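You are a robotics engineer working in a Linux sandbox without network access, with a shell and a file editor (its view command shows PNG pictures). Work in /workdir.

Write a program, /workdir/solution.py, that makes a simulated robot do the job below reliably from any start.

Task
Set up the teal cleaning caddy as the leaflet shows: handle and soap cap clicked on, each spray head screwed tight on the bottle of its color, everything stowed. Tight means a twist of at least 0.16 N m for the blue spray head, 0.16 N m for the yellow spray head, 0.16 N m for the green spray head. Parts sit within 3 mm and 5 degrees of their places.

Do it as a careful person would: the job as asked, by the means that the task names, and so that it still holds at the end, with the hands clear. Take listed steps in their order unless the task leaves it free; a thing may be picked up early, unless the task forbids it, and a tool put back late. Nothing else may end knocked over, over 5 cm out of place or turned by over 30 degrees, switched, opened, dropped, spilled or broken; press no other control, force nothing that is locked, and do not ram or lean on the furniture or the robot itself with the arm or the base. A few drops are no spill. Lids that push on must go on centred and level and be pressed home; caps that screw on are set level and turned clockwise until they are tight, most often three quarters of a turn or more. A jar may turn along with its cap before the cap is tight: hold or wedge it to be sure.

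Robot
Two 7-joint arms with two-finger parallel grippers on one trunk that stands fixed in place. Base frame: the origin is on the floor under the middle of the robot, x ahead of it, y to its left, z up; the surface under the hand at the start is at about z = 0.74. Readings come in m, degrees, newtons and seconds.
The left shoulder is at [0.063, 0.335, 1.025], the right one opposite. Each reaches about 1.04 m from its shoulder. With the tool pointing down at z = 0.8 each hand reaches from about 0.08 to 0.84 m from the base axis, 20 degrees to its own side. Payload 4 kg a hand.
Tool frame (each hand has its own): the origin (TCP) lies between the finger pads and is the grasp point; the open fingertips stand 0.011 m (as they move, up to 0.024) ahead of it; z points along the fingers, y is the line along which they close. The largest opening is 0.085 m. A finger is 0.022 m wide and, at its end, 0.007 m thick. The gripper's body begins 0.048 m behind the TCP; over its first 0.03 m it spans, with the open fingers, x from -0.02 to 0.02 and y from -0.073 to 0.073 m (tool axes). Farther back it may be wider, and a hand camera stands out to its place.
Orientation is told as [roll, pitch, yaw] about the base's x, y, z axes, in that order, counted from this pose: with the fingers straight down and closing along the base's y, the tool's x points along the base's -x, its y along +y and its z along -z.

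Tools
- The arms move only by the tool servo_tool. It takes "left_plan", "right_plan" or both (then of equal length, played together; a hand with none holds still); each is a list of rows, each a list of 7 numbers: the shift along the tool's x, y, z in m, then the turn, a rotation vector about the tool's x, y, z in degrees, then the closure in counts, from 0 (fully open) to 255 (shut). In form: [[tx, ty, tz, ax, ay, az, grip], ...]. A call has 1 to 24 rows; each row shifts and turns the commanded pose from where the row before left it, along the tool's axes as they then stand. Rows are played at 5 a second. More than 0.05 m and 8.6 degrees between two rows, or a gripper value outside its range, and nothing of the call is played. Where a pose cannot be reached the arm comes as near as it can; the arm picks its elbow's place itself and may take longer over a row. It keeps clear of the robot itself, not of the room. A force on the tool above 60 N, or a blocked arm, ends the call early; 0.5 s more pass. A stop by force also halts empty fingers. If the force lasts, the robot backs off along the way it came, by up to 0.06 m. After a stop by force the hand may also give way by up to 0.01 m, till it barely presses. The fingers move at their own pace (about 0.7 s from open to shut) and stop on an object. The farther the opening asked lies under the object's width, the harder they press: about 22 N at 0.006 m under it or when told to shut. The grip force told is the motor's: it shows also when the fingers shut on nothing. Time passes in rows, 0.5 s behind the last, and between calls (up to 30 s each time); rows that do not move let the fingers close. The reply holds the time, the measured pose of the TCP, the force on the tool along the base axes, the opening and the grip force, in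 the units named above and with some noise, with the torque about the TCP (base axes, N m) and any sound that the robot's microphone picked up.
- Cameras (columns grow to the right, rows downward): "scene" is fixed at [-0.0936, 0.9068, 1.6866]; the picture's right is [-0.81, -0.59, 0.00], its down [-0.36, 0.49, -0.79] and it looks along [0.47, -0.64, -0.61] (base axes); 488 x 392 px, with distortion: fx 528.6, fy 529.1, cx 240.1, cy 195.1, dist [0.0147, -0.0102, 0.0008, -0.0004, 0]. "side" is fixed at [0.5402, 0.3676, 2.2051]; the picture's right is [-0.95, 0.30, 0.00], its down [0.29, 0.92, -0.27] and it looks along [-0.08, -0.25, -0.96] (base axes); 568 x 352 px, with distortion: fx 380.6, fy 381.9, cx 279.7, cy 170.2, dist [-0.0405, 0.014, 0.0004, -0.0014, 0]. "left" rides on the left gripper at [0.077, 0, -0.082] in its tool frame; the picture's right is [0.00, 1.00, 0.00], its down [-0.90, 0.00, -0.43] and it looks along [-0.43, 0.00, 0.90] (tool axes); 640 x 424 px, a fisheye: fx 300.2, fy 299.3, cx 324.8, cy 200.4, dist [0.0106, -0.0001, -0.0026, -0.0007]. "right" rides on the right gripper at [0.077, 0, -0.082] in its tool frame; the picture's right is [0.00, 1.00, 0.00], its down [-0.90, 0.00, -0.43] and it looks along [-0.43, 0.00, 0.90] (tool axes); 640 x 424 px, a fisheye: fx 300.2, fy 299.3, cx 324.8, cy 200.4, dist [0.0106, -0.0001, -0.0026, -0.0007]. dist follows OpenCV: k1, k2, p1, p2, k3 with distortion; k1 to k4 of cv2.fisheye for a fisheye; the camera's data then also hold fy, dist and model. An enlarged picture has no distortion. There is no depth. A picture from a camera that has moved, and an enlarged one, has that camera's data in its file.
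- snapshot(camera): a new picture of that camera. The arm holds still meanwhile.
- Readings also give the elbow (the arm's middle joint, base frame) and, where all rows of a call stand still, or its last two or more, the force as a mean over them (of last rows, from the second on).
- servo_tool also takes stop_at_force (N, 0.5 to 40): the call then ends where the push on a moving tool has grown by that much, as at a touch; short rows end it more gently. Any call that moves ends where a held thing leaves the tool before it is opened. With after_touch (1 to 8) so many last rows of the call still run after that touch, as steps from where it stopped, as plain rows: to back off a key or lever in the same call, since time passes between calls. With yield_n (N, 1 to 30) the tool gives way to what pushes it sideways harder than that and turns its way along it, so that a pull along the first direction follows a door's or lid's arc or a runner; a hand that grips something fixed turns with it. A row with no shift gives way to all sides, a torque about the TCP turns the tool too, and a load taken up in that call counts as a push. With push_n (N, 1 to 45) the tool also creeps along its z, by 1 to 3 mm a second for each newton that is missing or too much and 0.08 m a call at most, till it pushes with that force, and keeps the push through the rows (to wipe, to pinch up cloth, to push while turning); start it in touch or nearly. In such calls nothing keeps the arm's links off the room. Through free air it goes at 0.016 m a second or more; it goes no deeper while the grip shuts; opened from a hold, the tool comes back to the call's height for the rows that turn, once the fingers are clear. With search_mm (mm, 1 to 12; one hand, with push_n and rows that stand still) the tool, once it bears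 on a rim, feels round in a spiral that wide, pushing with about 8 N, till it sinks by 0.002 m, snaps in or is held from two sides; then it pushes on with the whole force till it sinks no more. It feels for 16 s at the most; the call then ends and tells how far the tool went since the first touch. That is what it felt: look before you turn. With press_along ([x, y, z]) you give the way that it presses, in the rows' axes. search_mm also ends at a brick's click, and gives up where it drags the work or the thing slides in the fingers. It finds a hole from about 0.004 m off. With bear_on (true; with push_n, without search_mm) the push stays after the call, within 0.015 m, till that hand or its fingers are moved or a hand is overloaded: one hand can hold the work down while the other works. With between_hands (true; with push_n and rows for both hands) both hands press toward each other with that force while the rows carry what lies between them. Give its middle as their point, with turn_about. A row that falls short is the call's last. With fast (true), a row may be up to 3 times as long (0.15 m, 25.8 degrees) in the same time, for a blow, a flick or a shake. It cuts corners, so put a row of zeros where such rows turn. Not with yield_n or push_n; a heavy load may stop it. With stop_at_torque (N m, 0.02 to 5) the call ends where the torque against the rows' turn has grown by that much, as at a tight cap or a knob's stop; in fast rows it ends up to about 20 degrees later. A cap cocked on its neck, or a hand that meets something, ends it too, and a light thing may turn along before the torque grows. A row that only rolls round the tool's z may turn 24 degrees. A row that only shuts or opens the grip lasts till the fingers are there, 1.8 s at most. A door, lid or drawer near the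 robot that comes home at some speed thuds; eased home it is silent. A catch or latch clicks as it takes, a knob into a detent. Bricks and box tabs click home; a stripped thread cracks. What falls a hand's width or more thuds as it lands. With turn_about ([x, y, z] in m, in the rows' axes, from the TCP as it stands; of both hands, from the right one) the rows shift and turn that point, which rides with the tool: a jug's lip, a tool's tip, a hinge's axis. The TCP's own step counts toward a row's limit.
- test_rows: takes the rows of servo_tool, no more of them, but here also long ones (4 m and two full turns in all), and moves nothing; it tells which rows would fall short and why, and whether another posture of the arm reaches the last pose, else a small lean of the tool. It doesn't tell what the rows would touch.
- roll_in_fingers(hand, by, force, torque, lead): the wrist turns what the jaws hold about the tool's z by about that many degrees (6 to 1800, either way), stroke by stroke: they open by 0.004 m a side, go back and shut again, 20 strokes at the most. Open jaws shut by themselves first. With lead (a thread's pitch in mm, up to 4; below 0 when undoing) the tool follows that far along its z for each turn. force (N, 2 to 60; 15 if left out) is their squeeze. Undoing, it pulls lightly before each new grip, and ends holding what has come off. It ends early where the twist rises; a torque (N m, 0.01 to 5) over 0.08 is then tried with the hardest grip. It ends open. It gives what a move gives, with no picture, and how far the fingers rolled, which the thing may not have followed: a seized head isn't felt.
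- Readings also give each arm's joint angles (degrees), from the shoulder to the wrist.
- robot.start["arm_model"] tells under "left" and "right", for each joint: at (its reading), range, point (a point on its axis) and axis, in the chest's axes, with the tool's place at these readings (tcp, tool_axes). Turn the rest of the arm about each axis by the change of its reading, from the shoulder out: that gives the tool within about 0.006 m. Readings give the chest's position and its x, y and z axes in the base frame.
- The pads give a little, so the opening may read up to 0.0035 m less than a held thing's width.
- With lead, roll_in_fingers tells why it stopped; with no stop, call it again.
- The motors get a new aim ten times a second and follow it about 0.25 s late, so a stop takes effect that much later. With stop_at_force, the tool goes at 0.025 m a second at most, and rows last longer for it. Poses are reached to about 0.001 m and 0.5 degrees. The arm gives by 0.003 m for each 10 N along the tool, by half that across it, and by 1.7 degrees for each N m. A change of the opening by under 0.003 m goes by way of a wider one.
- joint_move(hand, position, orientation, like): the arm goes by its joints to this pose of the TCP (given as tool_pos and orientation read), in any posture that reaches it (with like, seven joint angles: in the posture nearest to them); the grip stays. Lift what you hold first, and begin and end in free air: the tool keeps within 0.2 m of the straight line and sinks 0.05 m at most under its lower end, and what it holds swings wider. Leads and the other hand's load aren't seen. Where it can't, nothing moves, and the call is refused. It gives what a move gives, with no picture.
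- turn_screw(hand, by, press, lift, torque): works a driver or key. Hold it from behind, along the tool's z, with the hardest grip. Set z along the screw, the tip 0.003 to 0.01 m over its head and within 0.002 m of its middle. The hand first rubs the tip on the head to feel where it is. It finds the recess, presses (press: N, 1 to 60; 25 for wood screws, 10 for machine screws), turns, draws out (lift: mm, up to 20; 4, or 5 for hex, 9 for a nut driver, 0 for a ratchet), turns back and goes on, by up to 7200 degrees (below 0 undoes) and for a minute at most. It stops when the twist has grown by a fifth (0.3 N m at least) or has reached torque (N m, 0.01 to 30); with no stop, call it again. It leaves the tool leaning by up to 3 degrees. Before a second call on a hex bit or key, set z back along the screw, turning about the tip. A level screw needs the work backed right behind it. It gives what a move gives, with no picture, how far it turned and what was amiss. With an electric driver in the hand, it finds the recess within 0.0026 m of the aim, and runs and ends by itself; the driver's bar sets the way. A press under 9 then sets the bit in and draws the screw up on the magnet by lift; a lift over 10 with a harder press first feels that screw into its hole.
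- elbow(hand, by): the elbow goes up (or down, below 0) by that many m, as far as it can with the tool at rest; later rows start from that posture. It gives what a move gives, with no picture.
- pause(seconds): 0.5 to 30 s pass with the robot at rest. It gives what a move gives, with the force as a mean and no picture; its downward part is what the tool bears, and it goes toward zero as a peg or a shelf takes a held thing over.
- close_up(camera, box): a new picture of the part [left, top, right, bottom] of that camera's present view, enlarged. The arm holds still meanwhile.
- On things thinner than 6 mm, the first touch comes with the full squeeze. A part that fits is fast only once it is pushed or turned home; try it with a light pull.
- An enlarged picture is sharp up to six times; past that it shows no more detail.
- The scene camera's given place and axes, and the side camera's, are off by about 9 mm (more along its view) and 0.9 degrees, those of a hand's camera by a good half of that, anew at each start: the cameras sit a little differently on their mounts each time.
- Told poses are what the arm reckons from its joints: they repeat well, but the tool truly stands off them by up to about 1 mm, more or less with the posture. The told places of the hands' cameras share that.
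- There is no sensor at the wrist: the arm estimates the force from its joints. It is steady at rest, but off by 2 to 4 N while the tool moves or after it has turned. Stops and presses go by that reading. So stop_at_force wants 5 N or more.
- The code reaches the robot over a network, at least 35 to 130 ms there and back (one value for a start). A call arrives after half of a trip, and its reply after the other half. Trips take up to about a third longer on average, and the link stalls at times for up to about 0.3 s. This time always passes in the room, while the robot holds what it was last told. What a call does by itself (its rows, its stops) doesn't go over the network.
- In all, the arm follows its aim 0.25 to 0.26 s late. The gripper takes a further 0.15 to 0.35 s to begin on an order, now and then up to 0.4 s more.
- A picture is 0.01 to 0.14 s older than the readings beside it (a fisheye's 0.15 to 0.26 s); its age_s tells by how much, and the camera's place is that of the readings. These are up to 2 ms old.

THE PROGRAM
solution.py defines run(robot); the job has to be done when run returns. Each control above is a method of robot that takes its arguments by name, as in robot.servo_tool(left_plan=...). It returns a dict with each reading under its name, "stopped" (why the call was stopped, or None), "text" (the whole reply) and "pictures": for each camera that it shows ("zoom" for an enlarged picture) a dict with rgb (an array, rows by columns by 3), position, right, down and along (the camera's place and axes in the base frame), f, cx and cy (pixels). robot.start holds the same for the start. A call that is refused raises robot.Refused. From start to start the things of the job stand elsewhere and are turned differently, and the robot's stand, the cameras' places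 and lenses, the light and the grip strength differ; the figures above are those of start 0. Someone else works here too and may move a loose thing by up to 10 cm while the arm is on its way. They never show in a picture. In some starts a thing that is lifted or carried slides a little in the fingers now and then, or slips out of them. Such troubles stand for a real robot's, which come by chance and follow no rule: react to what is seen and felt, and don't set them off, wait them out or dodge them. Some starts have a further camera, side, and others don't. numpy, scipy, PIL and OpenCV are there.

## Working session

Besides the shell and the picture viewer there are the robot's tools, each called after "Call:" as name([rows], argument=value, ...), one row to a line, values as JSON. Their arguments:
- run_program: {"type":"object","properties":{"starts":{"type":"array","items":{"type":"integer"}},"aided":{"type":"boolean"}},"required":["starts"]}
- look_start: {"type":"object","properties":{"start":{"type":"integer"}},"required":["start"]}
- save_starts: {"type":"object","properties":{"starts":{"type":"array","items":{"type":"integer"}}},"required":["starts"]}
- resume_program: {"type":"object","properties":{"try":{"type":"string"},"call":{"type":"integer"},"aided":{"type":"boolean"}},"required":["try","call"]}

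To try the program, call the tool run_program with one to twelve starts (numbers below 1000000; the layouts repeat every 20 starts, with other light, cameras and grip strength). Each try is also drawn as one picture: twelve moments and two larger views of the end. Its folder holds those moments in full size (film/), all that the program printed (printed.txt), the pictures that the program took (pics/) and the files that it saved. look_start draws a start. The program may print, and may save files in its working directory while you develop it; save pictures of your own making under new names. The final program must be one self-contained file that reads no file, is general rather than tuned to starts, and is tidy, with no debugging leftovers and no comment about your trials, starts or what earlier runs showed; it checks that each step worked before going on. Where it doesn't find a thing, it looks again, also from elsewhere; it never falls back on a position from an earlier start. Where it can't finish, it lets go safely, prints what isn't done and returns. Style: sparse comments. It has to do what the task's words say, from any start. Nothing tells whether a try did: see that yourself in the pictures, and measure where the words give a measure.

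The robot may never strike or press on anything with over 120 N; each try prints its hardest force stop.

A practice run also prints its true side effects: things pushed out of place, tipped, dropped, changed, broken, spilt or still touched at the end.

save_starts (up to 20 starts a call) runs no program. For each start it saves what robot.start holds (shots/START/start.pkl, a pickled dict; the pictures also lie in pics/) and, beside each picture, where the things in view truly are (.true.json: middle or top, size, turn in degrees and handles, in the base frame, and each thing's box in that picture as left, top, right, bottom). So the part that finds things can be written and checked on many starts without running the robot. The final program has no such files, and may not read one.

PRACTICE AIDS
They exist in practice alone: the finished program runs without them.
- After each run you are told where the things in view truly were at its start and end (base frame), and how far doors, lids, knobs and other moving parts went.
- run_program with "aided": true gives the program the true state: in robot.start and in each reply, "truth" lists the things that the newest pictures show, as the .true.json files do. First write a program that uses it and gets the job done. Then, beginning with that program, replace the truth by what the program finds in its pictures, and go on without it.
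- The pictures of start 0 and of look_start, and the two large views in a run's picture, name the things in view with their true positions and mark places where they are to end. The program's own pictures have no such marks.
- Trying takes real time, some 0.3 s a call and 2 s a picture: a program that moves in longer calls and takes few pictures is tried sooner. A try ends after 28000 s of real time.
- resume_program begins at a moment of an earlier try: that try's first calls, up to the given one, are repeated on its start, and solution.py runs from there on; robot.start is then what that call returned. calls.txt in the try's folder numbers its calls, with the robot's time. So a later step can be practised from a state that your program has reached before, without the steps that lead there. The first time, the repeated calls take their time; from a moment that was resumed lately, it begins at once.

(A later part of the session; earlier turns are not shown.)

```bash
cd /workdir && cat src/z_debug.py dev/rv.py dev/ed.py dev/lg.sh dev/v2.py dev/resume.py
```

```text
# ======== development only ========
import copy, pickle, time, traceback, base64
LOG = open('log.txt', 'w')
np.set_printoptions(suppress=True, linewidth=200, precision=1)
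TRUE={'caddy':'cleaning caddy','leaflet':'leaflet','handle':'caddy handle','dryer box':'dryer sheet box','soap':'soap bottle','bag roll':'trash bag roll','eraser':'eraser pad','brush':'scrub brush','soap cap':'soap cap','stand':'drying stand','holder':'slotted holder'}
for _c in COLOURS: TRUE[_c+' head']=_c+' spray head'; TRUE[_c+' bottle']=_c+' spray bottle'
class Spy:
    def __init__(s, robot, n=0):
        s.r, s.start, s.Refused, s.n, s.t, s.last = robot, robot.start, robot.Refused, n, 0, robot.start
        s.truth = {t['name']: t for t in robot.start.get('truth', [])}; s.looks = []; s.held = []; s.now = dict(s.truth)
    def __getattr__(s, name):
        def call(**kw):
            try: rep = getattr(s.r, name)(**kw)
            except s.Refused as e:
                log('REFUSED', name, str(e)[:200]); raise
            s.n += 1; s.t = rep.get('time_s', s.t)
            if 'left_tool_pos' in rep: s.last = rep
            if name == 'snapshot':
                s.now = {t['name']: t for t in rep.get('truth', [])}
                held = [TRUE[h.load.name] for h in JOB.hands if h.load]
                for k, t in s.now.items():
                    o = s.truth.get(k)
                    if o and k not in held and k not in s.held and (norm(np.subtract(o['centre'], t['centre'])) > 0.004 or abs(o['tilt'] - t['tilt']) > 4):
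                        log('  TRUTH', k, 'moved', 1000 * np.subtract(t['centre'], o['centre']), 'yaw', round(wrap(t['yaw'] - o['yaw'])), 'tilt', t['tilt'])
                s.truth.update(s.now); s.held = held
            if rep.get('stopped'): log('  stopped:', str(rep['stopped']).replace('the force on the tool changed by as much as was asked','touch').split('; the commanded')[0][:170])
            if rep.get('heard'): log('  heard:', rep['heard'])
            return rep
        return call
SPY = JOB = None
def log(*a): print('%4d %5.0f' % (SPY.n, SPY.t), *a, file=LOG, flush=True)
def err(thing):
    t = getattr(SPY, 'now', SPY.truth).get(TRUE.get(thing.name))
    if not t: return ''
    rp = thing.shape.repeat
    return 'err %s yaw %.1f tilt %.1f/%s' % (1000 * (thing.middle - t['centre']), (bearing_of(thing.pose[:, 0]) - t['yaw'] + rp / 2) % rp - rp / 2 if rp else 0, thing.tilt, t['tilt'])
def show(a):
    if isinstance(a, (Thing, Hand)): return a.name
    if isinstance(a, (float, np.floating)): return '%.4g' % a
    if isinstance(a, np.ndarray): return str(1000 * a[:3, 3]) if a.shape == (4, 4) else '~'
    if isinstance(a, Plan): return '%s pitch %.0f w %.0f open %.0f roll %.0f' % (a.hand.name, angle_between(a.tool[:3, 2], -UP), 1000 * a.width, 1000 * a.opening, a.hand.posture(a.tool)[2])
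    if isinstance(a, tuple) and len(a) < 4: return '(' + ' '.join(map(show, a)) + ')'
    return str(a) if isinstance(a, (str, int, bool, np.bool_, np.integer, type(None))) else '~'
def trace(owner, name, before=False, extra=None, args=True):
    d = owner if isinstance(owner, dict) else owner.__dict__
    if name not in d: return
    f = d[name]
    def g(*a, **k):
        words = ' '.join(w for w in map(show, a) if w != '~') if args else ''
        if before: log(name.upper(), words)
        was = {id(x): x.pose.copy() for x in a if isinstance(x, Thing)}
        if isinstance(a[-1], Hand) or len(a) > 1 and isinstance(a[1], Hand): was['grasp'] = a[1].grasp.copy()
        r = f(*a, **k)
        if not before: log(' ', name, words, '->', show(r), extra(a, was) if extra else '')
        return r
    owner.__setitem__(name, g) if isinstance(owner, dict) else setattr(owner, name, g)
def moved(a, was):
    t = a[1]; d = inv(was[id(t)]) @ t.pose
    return 'by %s %.1f %s' % (1000 * (t.place - was[id(t)][:3, 3]), turn_of(d)[2], err(t))
def slid(a, was):
    h = a[1]; d = inv(h.grasp) @ was['grasp']
    return '%s base %s turn %s %s' % (h.load.name, 1000 * (inv(h.grasp)[:3, 3] - inv(was['grasp'])[:3, 3]), turn_of(d), err(h.load)) if h.load else ''
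def state(h): return 'lag %s w %.1f/%.0f F %s' % (1000 * (h.pose[:3, 3] - h.aim[:3, 3]), 1000 * h.width, h.squeeze, np.array(SPY.last[h.name + '_contact_force']))
def dump():
    sc = JOB.scene
    return dict(n=SPY.n, hands=[{k: (v.name if isinstance(v, Thing) else v) for k, v in h.__dict__.items() if k not in ('robot', 'held')} for h in JOB.hands],
                job={k: (v.name if isinstance(v, Hand) else copy.deepcopy(v)) for k, v in JOB.__dict__.items() if k not in ('robot', 'scene', 'hands', 'views', 'survey')},
                things=sc and {k: t.pose.copy() for k, t in sc.things.items()}, seats=sc and {k: (h.name, s) for k, (h, s) in sc.seats.items()},
                table=sc and sc.table.shape.corners, truth=getattr(SPY, 'now', SPY.truth))
_look = Hand.look
def look(h):
    v = _look(h); SPY.looks.append(dict(dump(), hand=h.name, lens={k: x for k, x in v.lens.items() if k != 'rgb'})); return v
Hand.look = look
STEPS = []
for _n in ('fit', 'tighten'):
    if _n in Job.__dict__:
        def _w(self, *a, _f=Job.__dict__[_n], _n=_n):
            STEPS.append(((_n, *map(show, a)), dump())); pickle.dump((STEPS, SPY.looks), open('state.pkl', 'wb')); return _f(self, *a)
        setattr(Job, _n, _w)
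for _n in ('fit', 'tighten', 'park', 'recover', 'find', 'set_aside', 'check', 'release'): trace(Job, _n, True)
trace(Job, 'inspect', extra=slid); trace(Job, 'check_load', extra=lambda a, w: err(a[1].load)); trace(Scene, 'measure', extra=moved)
trace(Scene, 'seek', extra=lambda a, w: err(a[0].things[a[1]]) if a[1] in a[0].things else '')
trace(globals(), 'search'); trace(globals(), 'plan_move'); trace(globals(), 'plan_turning')
for _n in ('feel', 'press', 'jaws'): trace(Hand, _n, extra=lambda a, w: state(a[0]))
trace(Job, 'stroke', extra=lambda a, w: 'z %.1f ' % (1000 * a[1].load.place[2]) + state(a[1]) if a[1].load else '')
trace(Job, 'travel', extra=lambda a, w: str(np.array(a[1].joints).round()))
_init = Trouble.__init__
def _trouble(s, *a): log('TROUBLE', *a); Exception.__init__(s, *a)
Trouble.__init__ = _trouble
RESUME = globals().get('RESUME')
def restore(st, robot):
    job = Job.__new__(Job); job.robot = robot; job.hands = []
    slab = Thing('table', frame(UP * TABLE), Shape(Piece('any', 1000 * st['table'], True), spacing=0.03))
    ft = globals()['find_table']; globals()['find_table'] = lambda v: slab
    sc = job.scene = Scene([]); globals()['find_table'] = ft
    sc.things = {k: Thing(k, p) for k, p in st['things'].items()}; sc.seats = {k: (sc.things[h], s) for k, (h, s) in st['seats'].items()}
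    for d in st['hands']:
        h = Hand.__new__(Hand); h.__dict__.update(d); h.robot = robot; h.held = None; h.load = h.load and sc.things[h.load]; job.hands.append(h)
    job.fast = set(); job.__dict__.update(st['job']); job.busy = next((h for h in job.hands if h.name == job.busy), None)
    return job
_jinit = Job.__init__
def _ji(self, robot):
    global JOB
    JOB = self
    if RESUME:
        self.__dict__.update(restore(pickle.loads(base64.b64decode(RESUME)), robot).__dict__); self.survey = lambda: None
    else: _jinit(self, robot)
Job.__init__ = _ji
_dump = dump
def dump():
    d = _dump(); d['job'].pop('survey', None); return d
_run = run
def run(robot):
    global SPY
    SPY = Spy(robot, pickle.loads(base64.b64decode(RESUME))['n'] if RESUME else 0); t0 = time.process_time()
    try: _run(SPY)
    except Exception: log('CRASH', traceback.format_exc()); print('CRASH')
    log('END cpu %.0f' % (time.process_time() - t0)); pickle.dump((STEPS, SPY.looks), open('state.pkl', 'wb'))
"""replay of looks: R=Run('019_start2'); v,T,st=R.look(i)"""
from off import *
import os,json
class Run:
    def __init__(s,name):
        s.dir=f'/workdir/runs/{name}'; s.steps,s.looks=pickle.load(open(s.dir+'/state.pkl','rb'))
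        s.files=sorted(f for f in glob.glob(s.dir+'/pics/*.png') if not os.path.basename(f).startswith('000') and ('left' in f or 'right' in f))[-len(s.looks):]
    def index(s,n): return [l['n'] for l in s.looks].index(n)
    def look(s,i):
        st=s.looks[i]; h=types.SimpleNamespace(**[h for h in st['hands'] if h['name']==st['hand']][0])
        v=View(dict(st['lens'],rgb=cv2.imread(s.files[i])[:,:,::-1].copy()),h)
        if st['table'] is not None: v.off_table=~v.covered(Thing('table',frame(UP*TABLE),Shape(Piece('any',1000*st['table'],True),spacing=0.03)))
        return v,{k:Thing(k,p.copy()) for k,p in (st['things'] or {}).items()},st
if __name__=='__main__':
    R=Run(sys.argv[1]); k=float(os.environ.get('K',1)); ims=[]
    for n in sys.argv[2:]:
        v,T,st=R.look(R.index(int(n))); im=draw(v,list(T.values()) if not os.environ.get('RAW') else [],k=2)
        if os.environ.get('BOX'): a,b,c,d=[2*int(x) for x in os.environ['BOX'].split(',')]; im=im[b:d,a:c]
        im=cv2.resize(im,None,fx=k/2,fy=k/2,interpolation=cv2.INTER_AREA) if k!=2 else im.copy()
        cv2.putText(im,n,(3,14),0,0.5,(0,255,255),1); ims.append(im)
    cv2.imwrite('/workdir/dev/t.png',mont(ims,int(os.environ.get('COLS',2))))
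def edit(path):
    global s,P
    P='/workdir/src/'+path; s=open(P).read()
def swap(start,end,new):
    global s
    a=s.index(start); b=s.index(end,a) if end else len(s); s=s[:a]+new+s[b:]; open(P,'w').write(s)
def sub(a,b):
    global s
    assert a in s,a
    s=s.replace(a,b); open(P,'w').write(s)
#!/bin/sh
# lg.sh RUNPREFIX [pattern]: the notable lines of the logs
for d in /workdir/runs/$1*; do echo "== $(basename $d)"; grep -E "${2:-TROUBLE|TRUTH|CRASH|REFUSED|END|FIND|Error}" $d/log.txt | cut -c1-${W:-170} | sed -E 's/ +/ /g' | head -${N:-25}; done
"""v2.py RUN:call ... crops of looks (env BOX,K,COLS,RAW)"""
from rv import *
ims=[]; k=float(os.environ.get('K',1)); a,b,c,d=map(int,os.environ.get('BOX','0,0,640,424').split(',')); runs={}
for x in sys.argv[1:]:
    r,n=x.split(':'); r=os.path.basename(glob.glob('/workdir/runs/'+r.replace('_','_start'))[0]); R=runs.setdefault(r,Run(r))
    i=[j for j,l in enumerate(R.looks) if l['n']>=int(n)][0]; v,T,st=R.look(i)
    im=draw(v,[] if os.environ.get('RAW') else list(T.values()),k=2)[2*b:2*d,2*a:2*c]; im=cv2.resize(im,None,fx=k/2,fy=k/2,interpolation=cv2.INTER_AREA)
    cv2.putText(im,'%s:%d'%(r[-3:],st['n']),(3,14),0,0.5,(0,255,255),1); ims.append(im)
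cv2.imwrite('/workdir/dev/t.png',mont(ims,int(os.environ.get('COLS',4))))
"""resume.py RUN 'step words' [extra files]: builds solution.py that goes on from that step; prints the call"""
import sys,pickle,base64,os
steps,_=pickle.load(open(f'/workdir/runs/{sys.argv[1]}/state.pkl','rb'))
st=[s for k,s in steps if ' '.join(k).startswith(sys.argv[2])][0]
open('/workdir/dev/_r.py','w').write('\nRESUME=%r\n'%base64.b64encode(pickle.dumps(st)))
os.system('sh /workdir/build.sh dev/_r.py src/z_debug.py '+' '.join(sys.argv[3:])); print('call',st['n'])
```

Call:
run_program(starts=[66,67,69,72], aided=true)

```text
start 66: the program ran to its end; ended at 712 s after 330 calls; force stops 0; side effects: none; picture: runs/026_start66/film.png
truly, at the start (base frame, m): cleaning caddy middle [0.561, 0.016, 0.77], turned -92.0 degrees; blue spray bottle middle [0.48, 0.409, 0.808], turned 51.0 degrees; yellow spray bottle middle [0.652, 0.234, 0.808], turned -31.0 degrees; green spray bottle middle [0.435, 0.227, 0.808], turned 149.0 degrees; dryer sheet box middle [0.413, -0.294, 0.79], turned 2.0 degrees; eraser pad middle [0.622, -0.206, 0.787], turned -2.0 degrees; soap bottle middle [0.406, -0.152, 0.791], turned 59.0 degrees; trash bag roll middle [0.397, -0.029, 0.787], turned -82.0 degrees; scrub brush middle [0.427, -0.229, 0.789], turned 16.0 degrees; caddy handle middle [0.532, -0.411, 0.826], turned 17.0 degrees; blue spray head middle [0.59, 0.378, 0.84], turned -92.0 degrees; yellow spray head middle [0.675, 0.375, 0.84], turned -92.0 degrees; green spray head middle [0.76, 0.373, 0.84], turned -92.0 degrees; soap cap middle [0.49, -0.229, 0.75], turned 1.0 degrees; drying stand middle [0.674, 0.362, 0.8], turned -92.0 degrees; slotted holder middle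 [0.532, -0.41, 0.758], turned -73.0 degrees
truly, at the end (base frame, m): cleaning caddy middle [0.561, 0.016, 0.77], turned -92.0 degrees; blue spray bottle middle [0.612, 0.096, 0.812], turned 9.0 degrees; yellow spray bottle middle [0.519, 0.214, 0.766], turned 53.0 degrees; green spray bottle middle [0.51, 0.096, 0.848], turned 126.0 degrees; dryer sheet box middle [0.545, -0.043, 0.795], turned 97.0 degrees; eraser pad middle [0.621, 0.041, 0.805], turned 178.0 degrees; soap bottle middle [0.406, -0.152, 0.791], turned 54.0 degrees; scrub brush middle [0.482, -0.263, 0.756], turned 54.0 degrees; caddy handle middle [0.601, -0.207, 0.778], turned 100.0 degrees; blue spray head middle [0.672, 0.149, 0.818], turned 85.0 degrees; yellow spray head middle [0.674, 0.376, 0.84], turned -88.0 degrees; green spray head middle [0.861, 0.427, 0.763], turned 19.0 degrees; soap cap middle [0.49, -0.229, 0.75], turned 1.0 degrees; leaflet middle [0.782, -0.03, 0.873], turned -91.0 degrees; slotted holder middle [0.532, -0.41, 0.758], turned -72.0 degrees

start 67: the program ran to its end; ended at 783 s after 383 calls; force stops 0; side effects: kit green head on the floor; kit soap on the floor; picture: runs/026_start67/film.png
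truly, at the start (base frame, m): cleaning caddy middle [0.638, 0.104, 0.77], turned -84.0 degrees; blue spray bottle middle [0.48, -0.035, 0.808], turned 33.0 degrees; yellow spray bottle middle [0.466, 0.184, 0.808], turned 132.0 degrees; green spray bottle middle [0.485, 0.296, 0.808], turned -77.0 degrees; dryer sheet box middle [0.603, -0.164, 0.79], turned 19.0 degrees; eraser pad middle [0.72, -0.117, 0.787], turned 92.0 degrees; soap bottle middle [0.459, 0.11, 0.791], turned -88.0 degrees; trash bag roll middle [0.661, -0.098, 0.787], turned 88.0 degrees; scrub brush middle [0.498, -0.347, 0.789], turned -154.0 degrees; caddy handle middle [0.67, -0.315, 0.826], turned -27.0 degrees; blue spray head middle [0.603, 0.471, 0.84], turned -118.0 degrees; yellow spray head middle [0.678, 0.431, 0.84], turned -118.0 degrees; green spray head middle [0.753, 0.391, 0.84], turned -118.0 degrees; soap cap middle [0.503, -0.208, 0.75], turned -133.0 degrees; slotted holder middle [0.671, -0.313, 0.758], turned -117.0 degrees
truly, at the end (base frame, m): cleaning caddy middle [0.537, 0.11, 0.77], turned -90.0 degrees; blue spray bottle middle [0.582, 0.191, 0.812], turned 79.0 degrees; yellow spray bottle middle [0.582, 0.11, 0.812], turned 38.0 degrees; green spray bottle middle [0.584, 0.029, 0.812], turned -107.0 degrees; dryer sheet box middle [0.628, -0.112, 0.79], turned 22.0 degrees; eraser pad middle [0.61, -0.063, 0.787], turned -50.0 degrees; soap bottle middle [0.528, 0.536, 0.018], turned -128.0 degrees; trash bag roll middle [0.677, -0.094, 0.787], turned 96.0 degrees; scrub brush middle [0.542, -0.292, 0.756], turned 145.0 degrees; caddy handle middle [0.537, 0.11, 0.825], turned 90.0 degrees; blue spray head middle [0.596, 0.191, 0.845], turned -179.0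 degrees; yellow spray head middle [0.497, 0.393, 0.763], turned -38.0 degrees; green spray head middle [0.787, 1.182, 0.023], turned -75.0 degrees; soap cap middle [0.515, -0.135, 0.75], turned -134.0 degrees

start 69: the program ran to its end; ended at 822 s after 372 calls; force stops 0; side effects: kit blue head on the floor; kit blue head is still touched; picture: runs/026_start69/film.png
truly, at the start (base frame, m): cleaning caddy middle [0.497, -0.104, 0.77], turned -91.0 degrees; blue spray bottle middle [0.703, 0.231, 0.808], turned -71.0 degrees; yellow spray bottle middle [0.575, 0.108, 0.808], turned 36.0 degrees; green spray bottle middle [0.418, 0.124, 0.808], turned 168.0 degrees; dryer sheet box middle [0.477, -0.595, 0.79], turned 28.0 degrees; eraser pad middle [0.548, -0.367, 0.787], turned -141.0 degrees; soap bottle middle [0.378, -0.334, 0.791], turned 53.0 degrees; trash bag roll middle [0.714, -0.341, 0.787], turned 142.0 degrees; scrub brush middle [0.642, -0.192, 0.789], turned 67.0 degrees; caddy handle middle [0.498, -0.464, 0.826], turned -8.0 degrees; blue spray head middle [0.396, 0.33, 0.84], turned -101.0 degrees; yellow spray head middle [0.479, 0.313, 0.84], turned -101.0 degrees; green spray head middle [0.562, 0.296, 0.84], turned -101.0 degrees; soap cap middle [0.354, -0.085, 0.75], turned -9.0 degrees; slotted holder middle [0.498, -0.462, 0.758], turned -98.0 degrees; leaflet middle [0.78, -0.063, 0.873], turned -89.0 degrees
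truly, at the end (base frame, m): cleaning caddy middle [0.479, -0.163, 0.77], turned -92.0 degrees; blue spray bottle middle [0.817, 0.253, 0.766], turned -72.0 degrees; yellow spray bottle middle [0.636, 0.137, 0.766], turned 17.0 degrees; green spray bottle middle [0.488, -0.166, 0.848], turned 139.0 degrees; dryer sheet box middle [0.395, -0.639, 0.775], turned -151.0 degrees; eraser pad middle [0.546, -0.416, 0.787], turned -122.0 degrees; soap bottle middle [0.478, -0.268, 0.798], turned 78.0 degrees; trash bag roll middle [0.526, -0.237, 0.786], turned 145.0 degrees; scrub brush middle [0.622, -0.116, 0.756], turned 17.0 degrees; caddy handle middle [0.491, -0.328, 0.787], turned 4.0 degrees; blue spray head middle [0.098, 0.148, 0.067], turned 59.0 degrees; yellow spray head middle [0.488, -0.072, 0.826], turned -5.0 degrees; green spray head middle [0.527, -0.048, 0.796], turned 161.0 degrees; soap cap middle [0.353, -0.085, 0.75], turned -2.0 degrees; drying stand middle [0.476, 0.3, 0.8], turned -101.0 degrees

start 72: the program ran to its end; ended at 760 s after 388 calls; force stops 0; side effects: none; picture: runs/026_start72/film.png
truly, at the start (base frame, m): cleaning caddy middle [0.511, 0.065, 0.77], turned -90.0 degrees; blue spray bottle middle [0.402, 0.282, 0.808], turned -110.0 degrees; yellow spray bottle middle [0.523, 0.283, 0.808], turned 26.0 degrees; green spray bottle middle [0.36, 0.19, 0.808], turned 30.0 degrees; dryer sheet box middle [0.643, 0.051, 0.79], turned -107.0 degrees; eraser pad middle [0.556, -0.419, 0.787], turned 2.0 degrees; soap bottle middle [0.333, -0.015, 0.791], turned -87.0 degrees; trash bag roll middle [0.511, -0.172, 0.787], turned 12.0 degrees; scrub brush middle [0.434, -0.114, 0.789], turned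 147.0 degrees; caddy handle middle [0.45, -0.332, 0.826], turned -4.0 degrees; blue spray head middle [0.383, 0.478, 0.84], turned -95.0 degrees; yellow spray head middle [0.468, 0.471, 0.84], turned -95.0 degrees; green spray head middle [0.552, 0.463, 0.84], turned -95.0 degrees; soap cap middle [0.647, -0.033, 0.75], turned 137.0 degrees
truly, at the end (base frame, m): cleaning caddy middle [0.512, 0.064, 0.77], turned -90.0 degrees; blue spray bottle middle [0.56, 0.144, 0.812], turned -96.0 degrees; yellow spray bottle middle [0.559, 0.064, 0.812], turned 10.0 degrees; green spray bottle middle [0.558, -0.019, 0.812], turned 30.0 degrees; dryer sheet box middle [0.654, 0.049, 0.772], turned -90.0 degrees; eraser pad middle [0.556, -0.418, 0.787], turned 1.0 degrees; soap bottle middle [0.48, 0.042, 0.815], turned -71.0 degrees; trash bag roll middle [0.461, 0.002, 0.791], turned 39.0 degrees; scrub brush middle [0.498, -0.143, 0.756], turned -146.0 degrees; caddy handle middle [0.512, 0.064, 0.825], turned 89.0 degrees; blue spray head middle [0.573, 0.144, 0.845], turned 180.0 degrees; yellow spray head middle [0.611, 0.522, 0.762], turned 85.0 degrees; green spray head middle [0.575, 0.327, 0.767], turned -136.0 degrees; soap cap middle [0.647, -0.033, 0.75], turned 137.0 degrees; slotted holder middle [0.45, -0.331, 0.758], turned -93.0 degrees
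```

```bash
cd /workdir && N=70 W=150 sh dev/lg.sh 026 "DROPPED|LANDED|TROUBLE|CRASH|END"
```

```text
== 026_start66
 24 80 DROPPED brush high frac 0.11 [ 443.2 -201.3 1003.8] lowest 955
 36 107 LANDED brush [ 38.8 -58.7 16. ] tilt 87
 49 129 DROPPED bag roll low frac 0.25 [509.4 -45.4 877.2] lowest 830
 60 153 LANDED bag roll [-295.4 65.4 -647. ] tilt 180
 67 167 TROUBLE the hand met something on its way to the soap cap
 81 189 DROPPED soap low frac 0.20 [490.7 -29.8 880.4] lowest 829
 94 215 LANDED soap [ -84.7 -122.2 51. ] tilt 0
 106 238 DROPPED eraser low frac 0.65 [512.4 47.6 877.1] lowest 830
 124 274 LANDED eraser [ 27.6 -63.6 87. ] tilt 0
 139 303 DROPPED dryer box high frac 0.50 [ 514.9 106.7 1004.2] lowest 954
 155 339 LANDED dryer box [ 30.1 -149.7 55. ] tilt 90
 165 357 DROPPED green head low frac 0.18 [701.1 167.1 982.1] lowest 902
 181 392 LANDED green head [159.9 259.9 23. ] tilt 100
 195 417 DROPPED yellow head high frac 0.04 [ 669.1 330.6 1035.6] lowest 955
 208 450 LANDED yellow head [ 4.9 45.4 100. ] tilt 0
 219 473 DROPPED blue head low frac 0.72 [624.7 91.7 985.1] lowest 905
 239 517 LANDED blue head [47.3 57.3 78. ] tilt 174
 252 542 DROPPED green bottle high frac 0.41 [ 584.2 -35.4 1023.2] lowest 955
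 268 580 LANDED green bottle [-74.2 131.4 108. ] tilt 0
 273 594 TROUBLE the yellow bottle isn't where it was
 286 616 DROPPED blue bottle high frac 0.68 [612.7 96.5 922.1] lowest 854
 302 654 LANDED blue bottle [-0.7 -0.5 72. ] tilt 0
 314 675 DROPPED handle low frac 0.69 [560.8 15.3 903.9] lowest 823
 330 712 LANDED handle [ 40.2 -222.3 38. ] tilt 91
 330 712 END cpu 96
== 026_start67
 44 106 TROUBLE the handle didn't go home
 111 218 TROUBLE the caddy isn't where it was
 230 456 DROPPED yellow head low frac 0.21 [ 646.2 295.3 1039.9] lowest 959
 249 498 LANDED yellow head [-149.2 97.7 23. ] tilt 100
 260 517 DROPPED green head high frac 0.11 [ 715.2 300.5 1035.8] lowest 955
 273 547 LANDED green head [ 71.8 881.5 -717. ] tilt 100
 288 576 DROPPED dryer box high frac 0.26 [ 544.3 16.6 1005.7] lowest 956
 305 614 LANDED dryer box [ 83.7 -128.6 50. ] tilt 0
 319 644 DROPPED eraser low frac 0.46 [ 477.7 128.2 1078.1] lowest 1030
 338 684 LANDED eraser [ 132.3 -191.2 47. ] tilt 180
 340 698 TROUBLE the soap isn't where it was
 347 716 TROUBLE the soap cap isn't where it was
 352 725 TROUBLE the bag roll isn't where it was
 364 747 DROPPED brush low frac 0.13 [ 493.4 -206. 878.6] lowest 830
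 383 783 LANDED brush [ 48.6 -86. 16. ] tilt 87
 383 783 END cpu 117
== 026_start69
 24 83 DROPPED brush low frac 0.15 [ 543.2 -201.7 879.6] lowest 831
 37 111 LANDED brush [78.8 85.7 16. ] tilt 87
 48 134 DROPPED bag roll high frac 0.48 [ 445.6 -166.3 1002. ] lowest 954
 59 159 LANDED bag roll [96.4 -1.7 54. ] tilt 60
 71 183 DROPPED soap cap high frac 0.38 [ 447.3 -118.6 965.2] lowest 955
 88 218 LANDED soap cap [-94.3 33.6 10. ] tilt 0
 101 246 DROPPED soap low frac 0.55 [ 445.9 -119. 854.3] lowest 803
 116 280 LANDED soap [ 53.1 -90. 58. ] tilt 90
 129 304 DROPPED eraser high frac 0.05 [ 547.8 -365.4 1003.1] lowest 956
 145 337 LANDED eraser [ 0.2 -1.6 47. ] tilt 0
 158 361 DROPPED dryer box high frac 0.07 [ 474.2 -556. 1005.5] lowest 955
 171 391 LANDED dryer box [-79.2 -83. 35. ] tilt 90
 187 423 DROPPED green head low frac 0.55 [ 555.8 -135.7 983.6] lowest 903
 200 454 LANDED green head [ 2.2 144.7 58. ] tilt 70
 213 482 DROPPED yellow head high frac 0.57 [ 548.3 -60.8 1034.9] lowest 954
 229 520 LANDED yellow head [-12.3 77.8 83. ] tilt 113
 244 549 DROPPED blue head low frac 0.11 [456.5 202.3 981.3] lowest 901
 258 579 LANDED blue head [-358.5 -54.3 -672. ] tilt 87
 274 612 DROPPED green bottle low frac 0.64 [ 542.3 -187.2 872.3] lowest 804
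 287 640 LANDED green bottle [-36.3 79.2 108. ] tilt 0
 299 666 DROPPED yellow bottle low frac 0.36 [ 543.1 -104.5 897.9] lowest 830
 316 704 LANDED yellow bottle [ 72.9 270.5 26. ] tilt 90
 327 726 DROPPED blue bottle high frac 0.29 [ 604.9 72.8 1023.1] lowest 955
 343 765 LANDED blue bottle [212.1 180.2 26. ] tilt 90
 353 785 DROPPED handle high frac 0.42 [ 497.2 -195.7 1035.4] lowest 955
 372 822 LANDED handle [ -6.2 -132.3 47. ] tilt 55
 372 822 END cpu 85
== 026_start72
 26 79 TROUBLE the handle has slid
 193 368 DROPPED yellow head low frac 0.27 [ 519.7 278.9 1040.9] lowest 960
 209 399 LANDED yellow head [ 91.3 243.1 22. ] tilt 96
 222 425 DROPPED green head low frac 0.36 [ 566.8 171.5 1038.4] lowest 958
 236 452 LANDED green head [ 8.2 155.5 27. ] tilt 78
 251 479 DROPPED dryer box low frac 0.40 [ 461.7 154. 1008.7] lowest 959
 265 509 LANDED dryer box [ 192.3 -106. 32. ] tilt 69
 280 537 DROPPED eraser low frac 0.07 [ 555.6 -418.7 1007.4] lowest 960
 291 564 LANDED eraser [ 0.4 0.7 47. ] tilt 0
 307 595 DROPPED soap low frac 0.56 [461.3 49.2 856.5] lowest 805
 324 629 LANDED soap [18.7 -7.2 75. ] tilt 28
 334 650 TROUBLE the soap cap isn't where it was
 350 681 DROPPED bag roll low frac 0.67 [460.7 1.3 850.9] lowest 803
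 362 708 LANDED bag roll [ 0.3 0.7 51. ] tilt 0
 373 728 DROPPED brush low frac 0.33 [460.4 -43.6 878.7] lowest 830
 388 760 LANDED brush [ 37.6 -99.4 16. ] tilt 87
 388 760 END cpu 108
```

```bash
cd /workdir && awk '$1>=14 && $1<=216' runs/026_start67/log.txt | grep -v "travel\|jaws" | sed -E 's/ +/ /g' | cut -c1-150 | head -150
```

```text
 14 64 FIT handle
 14 64 plan_move handle caddy (caddy [0. 0. 4.] 0.056) 0.04 -> (1.489 right pitch 24 w 14 open 44 roll -51) 
 16 68 measure handle 0.3 -> (0.591 180) by [-1.3 0. -0. ] 0.1 err [-1. -0.4 0.3] yaw 0.7 tilt 0.0/1
 18 72 feel right [ 664.1 -313. 910.4] 10 -> False lag [-1.3 0.3 -0.4] w 44.3/0 F [-0.2 -1. 0.5]
 21 74 measure handle 0.3 -> (0.5342 180) by [-0. -0.4 -0.1] -0.1 err [-1. -0.8 0.2] yaw 0.6 tilt 0.0/1
 31 90 measure caddy 0.42 -> (0.7353 203) by [-1.1 0.3 0. ] -0.2 err [-0.9 0.4 -0.4] yaw 0.2 tilt 0.0/0
 31 90 check_load right -> None err [0.4 0.1 0.4] yaw -0.5 tilt 0.3/0
 35 96 feel right [637.7 99.5 970.5] -> False lag [ 0.1 1.6 -0.2] w 13.9/44 F [ 0.1 -0.4 -1.4]
 39 99 measure caddy 0.42 -> (0.6669 204) by [ 0.3 0.1 -0. ] 0.1 err [-0.6 0.5 -0.4] yaw 0.2 tilt 0.0/0
 39 99 check_load right -> None err [ 0.3 -0.3 0.4] yaw -0.4 tilt 0.3/0
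 43 105 stopped: stopped in row 5 (right hand): touch
 43 105 feel right [638. 99.6 905.5] -> True lag [0. 0. 0.] w 13.9/44 F [-0.7 0.2 -1. ]
 44 106 short 49.8
 44 106 TROUBLE the handle didn't go home
 44 106 RECOVER 
 47 110 FIT handle
 47 110 check_load right None -> None err [ 1. -0.8 60.9] yaw -1.0 tilt 0.3/0
 53 122 PARK left
 55 127 inspect right -> 0.6892 handle base [-0.3 0.2 3.3] turn [-0.1 0.1 0. ] err [ 0.2 0.2 -2.8] yaw 0.1 tilt 0.1/0
 58 134 measure caddy 0.42 -> (0.718 205) by [-0.4 -0.1 -0. ] 0.0 err [-1. 0.4 -0.4] yaw 0.3 tilt 0.0/0
 58 134 check_load right -> None err [ 0.3 1. -2.8] yaw 0.2 tilt 0.1/0
 60 137 feel right [637.7 98.5 973.5] -> False lag [-0.2 0.6 0.5] w 13.9/44 F [ 0. -1. -0.7]
 62 139 measure caddy 0.42 -> (0.6872 203) by [-0.1 0.4 0. ] -0.1 err [-1.1 0.8 -0.4] yaw 0.1 tilt 0.0/0
 62 139 check_load right -> None err [-0.3 1.1 -3.5] yaw 0.2 tilt 0.1/0
 64 144 feel right [637.6 99. 908.5] -> False lag [0.2 0.9 1.5] w 13.9/44 F [-1. -0.3 0.6]
 65 145 heard: snap
 65 145 press right [637.6 99. 910. ] 10 -> None lag [0.9 1.9 7. ] w 13.9/44 F [-1.4 -0.8 6.8]
 66 146 short -2.7
 66 146 RELEASE right caddy [0. 0. 4.]
 70 150 measure caddy -> (0.6368 220) by [-0.5 -0.1 0. ] 0.1 err [-0.6 -0.4 -0.4] yaw 0.3 tilt 0.0/0
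 70 150 measure handle -> (0 0) by [0. 0. 0.] -0.0 err [-0.6 -0.4 -0.9] yaw 0.3 tilt 0.0/0
 70 150 FIT blue bottle
 70 150 plan_move blue bottle caddy (caddy [-82. 47. 4.] 0.036) 0.02 -> (0.1716 left pitch 0 w 27 open 57 roll -4) 
 70 150 PARK right
 75 164 measure blue bottle 0.3 -> (0.5993 231) by [-0.3 -0.3 -0.1] 0.0 err [-0.1 -1. 0.3] yaw 0.0 tilt 0.0/0
 77 168 feel left [480. -36. 881.2] 10 -> False lag [ 0. 0.3 -0.2] w 57.3/0 F [ 0.3 -0.8 0.9]
 79 170 measure blue bottle 0.3 -> (0.5563 309) by [-0.4 0.3 -0.1] 0.0 err [-0.5 -0.7 0.2] yaw 0.0 tilt 0.0/0
 87 183 measure caddy 0.42 -> (0.6698 203) by [ 0.8 0. -0.2] 0.1 err [ 0.2 -0.4 -0.6] yaw 0.3 tilt 0.0/0
 87 183 check_load left -> None err [ 0.5 -0.6 -0.1] yaw 0.0 tilt 0.0/0
 89 186 feel left [675.2 191.2 926.5] -> False lag [0.8 0.1 0.1] w 26.4/44 F [ 1.1 0.1 -0.3]
 91 187 measure caddy 0.42 -> (0.6808 189) by [-0.2 0.1 -0.2] 0.0 err [ 0. -0.2 -0.8] yaw 0.4 tilt 0.0/0
 91 187 check_load left -> None err [-0.3 0.3 0.4] yaw 0.0 tilt 0.0/0
 94 193 stopped: stopped in row 10 (left hand): touch
 94 193 feel left [675. 191.4 881.3] -> True lag [0. 0. 0.] w 26.4/44 F [-1.2 -1.6 1.9]
 95 194 short 0.9
 95 194 RELEASE left caddy [-82. 47. 4.]
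 98 197 measure caddy -> (0.7215 202) by [-0.3 -0.2 -0.2] -0.1 err [-0.2 -0.4 -1. ] yaw 0.2 tilt 0.0/0
 98 197 measure blue bottle -> (0.4945 208) by [-0.3 -0. -0. ] -0.0 err [-0.8 0.2 -1. ] yaw 0.0 tilt 0.0/0
 98 197 FIT yellow bottle
 98 197 plan_move yellow bottle caddy (caddy [ 0. 47. 4.] 0.036) 0.02 -> (0.1011 left pitch 0 w 27 open 57 roll 5) 
 100 202 measure yellow bottle 0.3 -> (0.6557 234) by [-0.5 -0. -0.1] -0.0 err [-0.3 -0.4 0.2] yaw 0.0 tilt 0.0/0
 102 206 feel left [465.7 183.6 881.2] 10 -> False lag [ 0.3 0. -0.5] w 57.3/0 F [-0.9 -0.8 0.8]
 104 207 measure yellow bottle 0.3 -> (0.6344 309) by [-0.7 0.1 -0.1] 0.0 err [-0.9 -0.4 0.2] yaw 0.0 tilt 0.0/0
 109 217 heard: thud, thud
 111 218 TRUTH cleaning caddy moved [-101. 6. 0.] yaw -6 tilt 0
 111 218 TRUTH blue spray bottle moved [-93. 2. 0.] yaw -1 tilt 0
 111 218 TRUTH soap bottle moved [ 29. 374. -773.] yaw 140 tilt 90
 111 218 TRUTH caddy handle moved [-101. 6. 0.] yaw -6 tilt 0
 111 218 measure caddy 0.42 -> (0.09901 194) by [0. 0. 0.] 0.0 err [100.8 -6.4 -1. ] yaw 6.2 tilt 0.0/0
 111 218 TROUBLE the caddy isn't where it was
 111 218 RECOVER 
 112 221 FIND caddy
 112 221 PARK left
 118 235 TRUTH soap bottle moved [40. 52. 0.] yaw -180 tilt 90
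 121 244 search caddy [ 0. 0. 740.] -> (caddy 0.6147) 
 121 244 seek caddy -> True err [ 0.2 -0.1 -0.1] yaw 0.3 tilt 0.0/0
 121 244 FIT yellow bottle
 121 244 check_load left None -> None err [ 30. 15.9 -11.2] yaw 0.0 tilt 0.4/40
 121 244 PARK right
 128 264 PARK right
 129 269 inspect left -> 0.6732 yellow bottle base [-75.7 0.1 -27.3] turn [ -0. -40.6 -0. ] err [ 1.4 -0.4 0.1] yaw 0.0 tilt 40.5/40
 135 281 measure caddy 0.42 -> (0.6775 191) by [-0.4 -0.5 -0.2] 0.2 err [-0.2 -0.6 -0.3] yaw 0.5 tilt 0.0/0
 135 281 check_load left -> None err [0.8 0.4 0.7] yaw 0.0 tilt 0.2/1
 139 287 feel left [590.5 124.4 921.8] -> False lag [0.5 0.2 0. ] w 24.8/44 F [-0.5 -0.4 0. ]
 141 288 measure caddy 0.42 -> (0.6416 188) by [-0.1 0.1 -0.2] -0.0 err [-0.3 -0.5 -0.6] yaw 0.5 tilt 0.0/0
 141 288 check_load left -> None err [-0.2 -0.2 1.2] yaw 0.0 tilt 0.2/1
 143 292 stopped: stopped in row 11 (left hand): touch
 143 292 feel left [590.4 124.5 876.5] -> True lag [0. 0. 0.] w 24.8/44 F [-0.4 -0.1 1.5]
 144 293 short 1.6
 144 293 RELEASE left caddy [ 0. 47. 4.]
 147 297 measure caddy -> (0.6637 190) by [ 0.3 -0.3 -0.2] -0.0 err [ 0. -0.7 -0.8] yaw 0.5 tilt 0.0/0
 147 297 measure yellow bottle -> (0.5844 75) by [-1.3 -0.5 0.1] 0.0 err [-0.3 -0.9 -0.7] yaw 0.0 tilt 0.0/0
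 147 297 FIT green bottle
 147 297 plan_move green bottle caddy (caddy [82. 47. 4.] 0.036) 0.02 -> (0.1003 left pitch 0 w 27 open 57 roll 5) 
 149 303 measure green bottle 0.3 -> (0.6866 236) by [-0.7 0.2 -0.1] 0.0 err [-0.3 -0.4 0.1] yaw 0.0 tilt 0.0/0
 151 307 feel left [484.7 295.6 881. ] 10 -> False lag [-0.2 -0.6 -0.1] w 57.3/0 F [-0.2 -0.5 0.5]
 153 308 measure green bottle 0.3 -> (0.6319 307) by [-0.1 -0.2 -0.1] 0.0 err [-0.5 -0.6 0. ] yaw 0.0 tilt 0.0/0
 160 320 measure caddy 0.42 -> (0.6618 175) by [-0.3 0.1 -0. ] 0.0 err [-0.3 -0.6 -0.8] yaw 0.5 tilt 0.0/0
 160 320 check_load left -> None err [-0.5 -0.8 0. ] yaw 0.0 tilt 0.1/0
 162 324 feel left [583.4 28.8 926.3] -> False lag [-0. -0.1 -0.4] w 26.4/44 F [0.8 0.3 1.2]
 164 325 measure caddy 0.42 -> (0.6528 175) by [-0. 0. -0.] -0.1 err [-0.3 -0.6 -0.9] yaw 0.4 tilt 0.0/0
 164 325 check_load left -> None err [-0.7 -0.4 0.2] yaw 0.0 tilt 0.1/0
 166 329 feel left [583.3 28.8 881.2] -> False lag [ 0.6 -0.4 3.4] w 26.4/44 F [-0.9 1.5 5.6]
 167 330 short 0.4
 167 330 RELEASE left caddy [82. 47. 4.]
 170 333 measure caddy -> (0.6267 165) by [ 0.2 0.3 -0. ] 0.1 err [-0.1 0.7 -0.9] yaw 0.5 tilt 0.0/0
 170 333 measure green bottle -> (0.4651 207) by [ 0.2 0. -0. ] -0.0 err [-0.3 0.1 -0.9] yaw 0.0 tilt 0.0/0
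 170 333 FIT blue head
 170 333 plan_move blue head blue bottle (blue bottle [ 0. 0. 127.] 0.109) 0.108 -> (0.2666 left pitch 0 w 19 open 49 roll 49) 
 172 339 measure blue head 0.3 -> (0.6898 155) by [ 0. 1.7 -0. ] -0.9 err [ 0.3 -0.4 0.4] yaw -0.2 tilt 0.0/0
 174 344 feel left [597.1 459.2 912.3] 10 -> False lag [ 0.6 -0.4 -0.5] w 48.7/0 F [-0.3 -0.1 0.7]
 176 345 measure blue head 0.3 -> (0.5332 176) by [-0.1 -0.2 -0.1] 0.3 err [ 0.1 -0.5 0.3] yaw 0.1 tilt 0.0/0
 183 356 measure caddy 0.42 -> (0.509 189) by [ 0.1 -1.1 -0.1] -0.1 err [-0.1 -0.4 -1. ] yaw 0.4 tilt 0.0/0
 183 356 measure blue bottle -> (0.3423 77) by [0. 0. 0.] -0.0 err [ 0. -1. -1.] yaw 0.0 tilt 0.0/0
 183 356 check_load left -> None err [-0.4 -0.5 -0.2] yaw -0.4 tilt 0.1/0
 185 363 feel left [582.3 191.9 938.3] -> False lag [ 0. 0.4 -0.9] w 19.5/44 F [-0.7 -1.5 0.1]
 187 364 measure caddy 0.42 -> (0.6152 150) by [-0. -0. -0.1] -0.1 err [-0.1 -0.4 -1.1] yaw 0.4 tilt 0.0/0
 187 364 measure blue bottle -> (0.3944 110) by [0. 0. 0.] 0.0 err [ 0.1 -1.1 -1.1] yaw 0.0 tilt 0.0/0
 187 364 check_load left -> None err [-0.4 -1. -0.1] yaw 0.1 tilt 0.0/0
 189 367 stopped: stopped in row 5 (left hand): touch
 189 367 feel left [582.4 191.8 919.2] -> True lag [0. 0. 0.] w 19.5/44 F [0. 0. 1.2]
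 190 368 short 1.1
 190 368 RELEASE left blue bottle [ 0. 0. 127.]
 193 371 measure caddy -> (0.6026 229) by [ 0.2 0.2 -0.1] -0.0 err [ 0.1 -0.2 -1.1] yaw 0.3 tilt 0.0/0
 193 371 measure blue head -> (0.6559 149) by [-1.1 0.8 0. ] 0.1 err [-0.3 -0.3 -0.6] yaw -0.5 tilt 0.0/0
 193 371 TIGHTEN blue head
 193 371 plan_turning blue head blue bottle -> (1.062 (left pitch 0 w 19 open 35 roll 0 ~)) 
 195 375 measure blue head 0.3 -> (0.6679 145) by [0.1 0.1 0.1] 0.3 err [-0.2 -0.2 -0.5] yaw -0.2 tilt 0.0/0
 197 379 feel left [581.2 193. 914.8] 10 -> False lag [ 0.3 -0. -0.6] w 35.7/0 F [ 0.1 0.5 -0.5]
 199 381 measure blue head 0.3 -> (0.6276 152) by [-0.5 -0. -0. ] -0.3 err [-0.7 -0.3 -0.5] yaw -0.5 tilt 0.0/0
 201 386 stroke left [582.3 192.1 869.9] -14.74 110.1 0 -> None z 869.9 lag [ 0.1 -0.3 -0. ] w 19.5/44 F [-1. 0.3 3. ]
 202 391 stroke left [582.3 192.1 869.9] 110.4 -114.9 10 -> None z 868.0 lag [ 1.9 -0.2 6.3] w 19.5/44 F [ 0.5 1.6 11.8]
 203 396 stroke left [582.6 192.1 872. ] -114.4 110.1 0 -> None z 871.2 lag [ 0. -0.4 -0.9] w 19.5/44 F [ 0.1 1.4 -2.1]
 204 400 stroke left [582.6 192.1 868. ] 110.1 -114.9 10 -> None z 866.4 lag [ 2.2 -0.6 6.7] w 19.5/44 F [-1.3 0.4 10.5]
 205 405 stroke left [582.6 192.1 870.4] -114.5 110.1 0 -> None z 870.1 lag [ 0.9 0. -0.3] w 19.5/44 F [0.1 0.6 0. ]
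 206 410 stroke left [582.6 192.1 866.4] 110.3 -114.9 40 -> None z 863.6 lag [ 5.5 -1. 22.8] w 19.5/44 F [-2.1 3.2 33.4]
 207 416 stroke left [582.6 192.1 867.6] -114.5 110.1 0 -> None z 867.3 lag [ 1.4 -0.4 -0.3] w 19.5/43 F [-0.1 1.1 -1.2]
 208 420 stroke left [582.6 192.1 863.6] 110.4 -51.4 40 -> None z 862.5 lag [ 6.5 -1.8 24.4] w 19.5/44 F [-2. 2.6 37.9]
 209 422 stroke left [582.6 192.1 866.5] -50.84 -54.85 0 -> None z 865.7 lag [ 1.8 -0.1 -0.8] w 19.5/44 F [-0.9 0.9 -0.6]
 210 424 stroke left [582.6 192.1 862.5] -54.64 -54.64 40 -> None z 862.8 lag [ 6. -2.6 25.7] w 19.5/44 F [-3.4 2.6 39.6]
 211 425 stopped: stopped in row 3 (left hand): the torque grew by the amount asked
 211 425 stroke left [582.6 192.1 862.8] -54.64 -94.64 40 -> stopped in row 3 (left hand): the torque grew by the amount asked; the commanded pose is 
 212 427 stroke left [582.6 192.1 867.5] -55.84 0 0 -> None z 866.2 lag [-0.1 -0.4 -1.2] w 19.5/44 F [ 0.6 -0.9 -0.7]
 213 428 stroke left [582.6 192.1 863.5] 0.1612 0 0 -> None z 863.3 lag [ 0.2 -0.2 -0.1] w 19.5/44 F [ 0.4 -1.3 2.4]
 213 428 RELEASE left blue bottle [ 0. 0. 120.5]
```

```bash
cd /workdir && sed -n '100,113p' runs/026_start67/calls.txt | cut -c1-260; awk '$1>=104 && $1<=112' runs/026_start67/log.txt | cut -c1-200; ls runs/026_start67/film
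```

```text
100 201.9 s snapshot
101 202.9 s servo_tool
102 205.5 s servo_tool
103 206.8 s servo_tool
104 206.9 s snapshot
105 208.8 s servo_tool
106 209.0 s snapshot
107 210.4 s servo_tool
108 216.4 s servo_tool
109 217.2 s servo_tool
110 218.4 s servo_tool
111 218.6 s snapshot
112 220.6 s servo_tool
113 226.7 s servo_tool
 104   207   measure yellow bottle 0.3 -> (0.6344 309) by [-0.7  0.1 -0.1] 0.0 err [-0.9 -0.4  0.2] yaw 0.0 tilt 0.0/0
 105   209   jaws left 0 -> None lag [ 0.4  0.  -0.2] w 26.4/44 F [-0.8 -0.8  0.8]
 109   217   heard: thud, thud
 109   217   travel left [684.5 109.5 944.8] -> None [ 19.  56.  -2.  35.   2.  89. -11.]
 111   218   TRUTH cleaning caddy moved [-101.    6.    0.] yaw -6 tilt 0
 111   218   TRUTH blue spray bottle moved [-93.   2.   0.] yaw -1 tilt 0
 111   218   TRUTH soap bottle moved [  29.  374. -773.] yaw 140 tilt 90
 111   218   TRUTH caddy handle moved [-101.    6.    0.] yaw -6 tilt 0
 111   218   measure caddy 0.42 -> (0.09901 194) by [0. 0. 0.] 0.0 err [100.8  -6.4  -1. ] yaw 6.2 tilt 0.0/0
 111   218 TROUBLE the caddy isn't where it was
 111   218 RECOVER 
 112   221 FIND caddy
 112   221 PARK left
00_0s.png
01_27s.png
02_79s.png
03_115s.png
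04_149s.png
05_193s.png
06_241s.png
07_303s.png
08_379s.png
09_524s.png
10_650s.png
11_783s.png
```

```bash
cd /workdir/dev && export OMP_NUM_THREADS=1 && COLS=2 K=0.9 RAW=1 python3 v2.py 026_67:100 026_67:104 026_67:106 026_67:111
```

```text
(no output)
```

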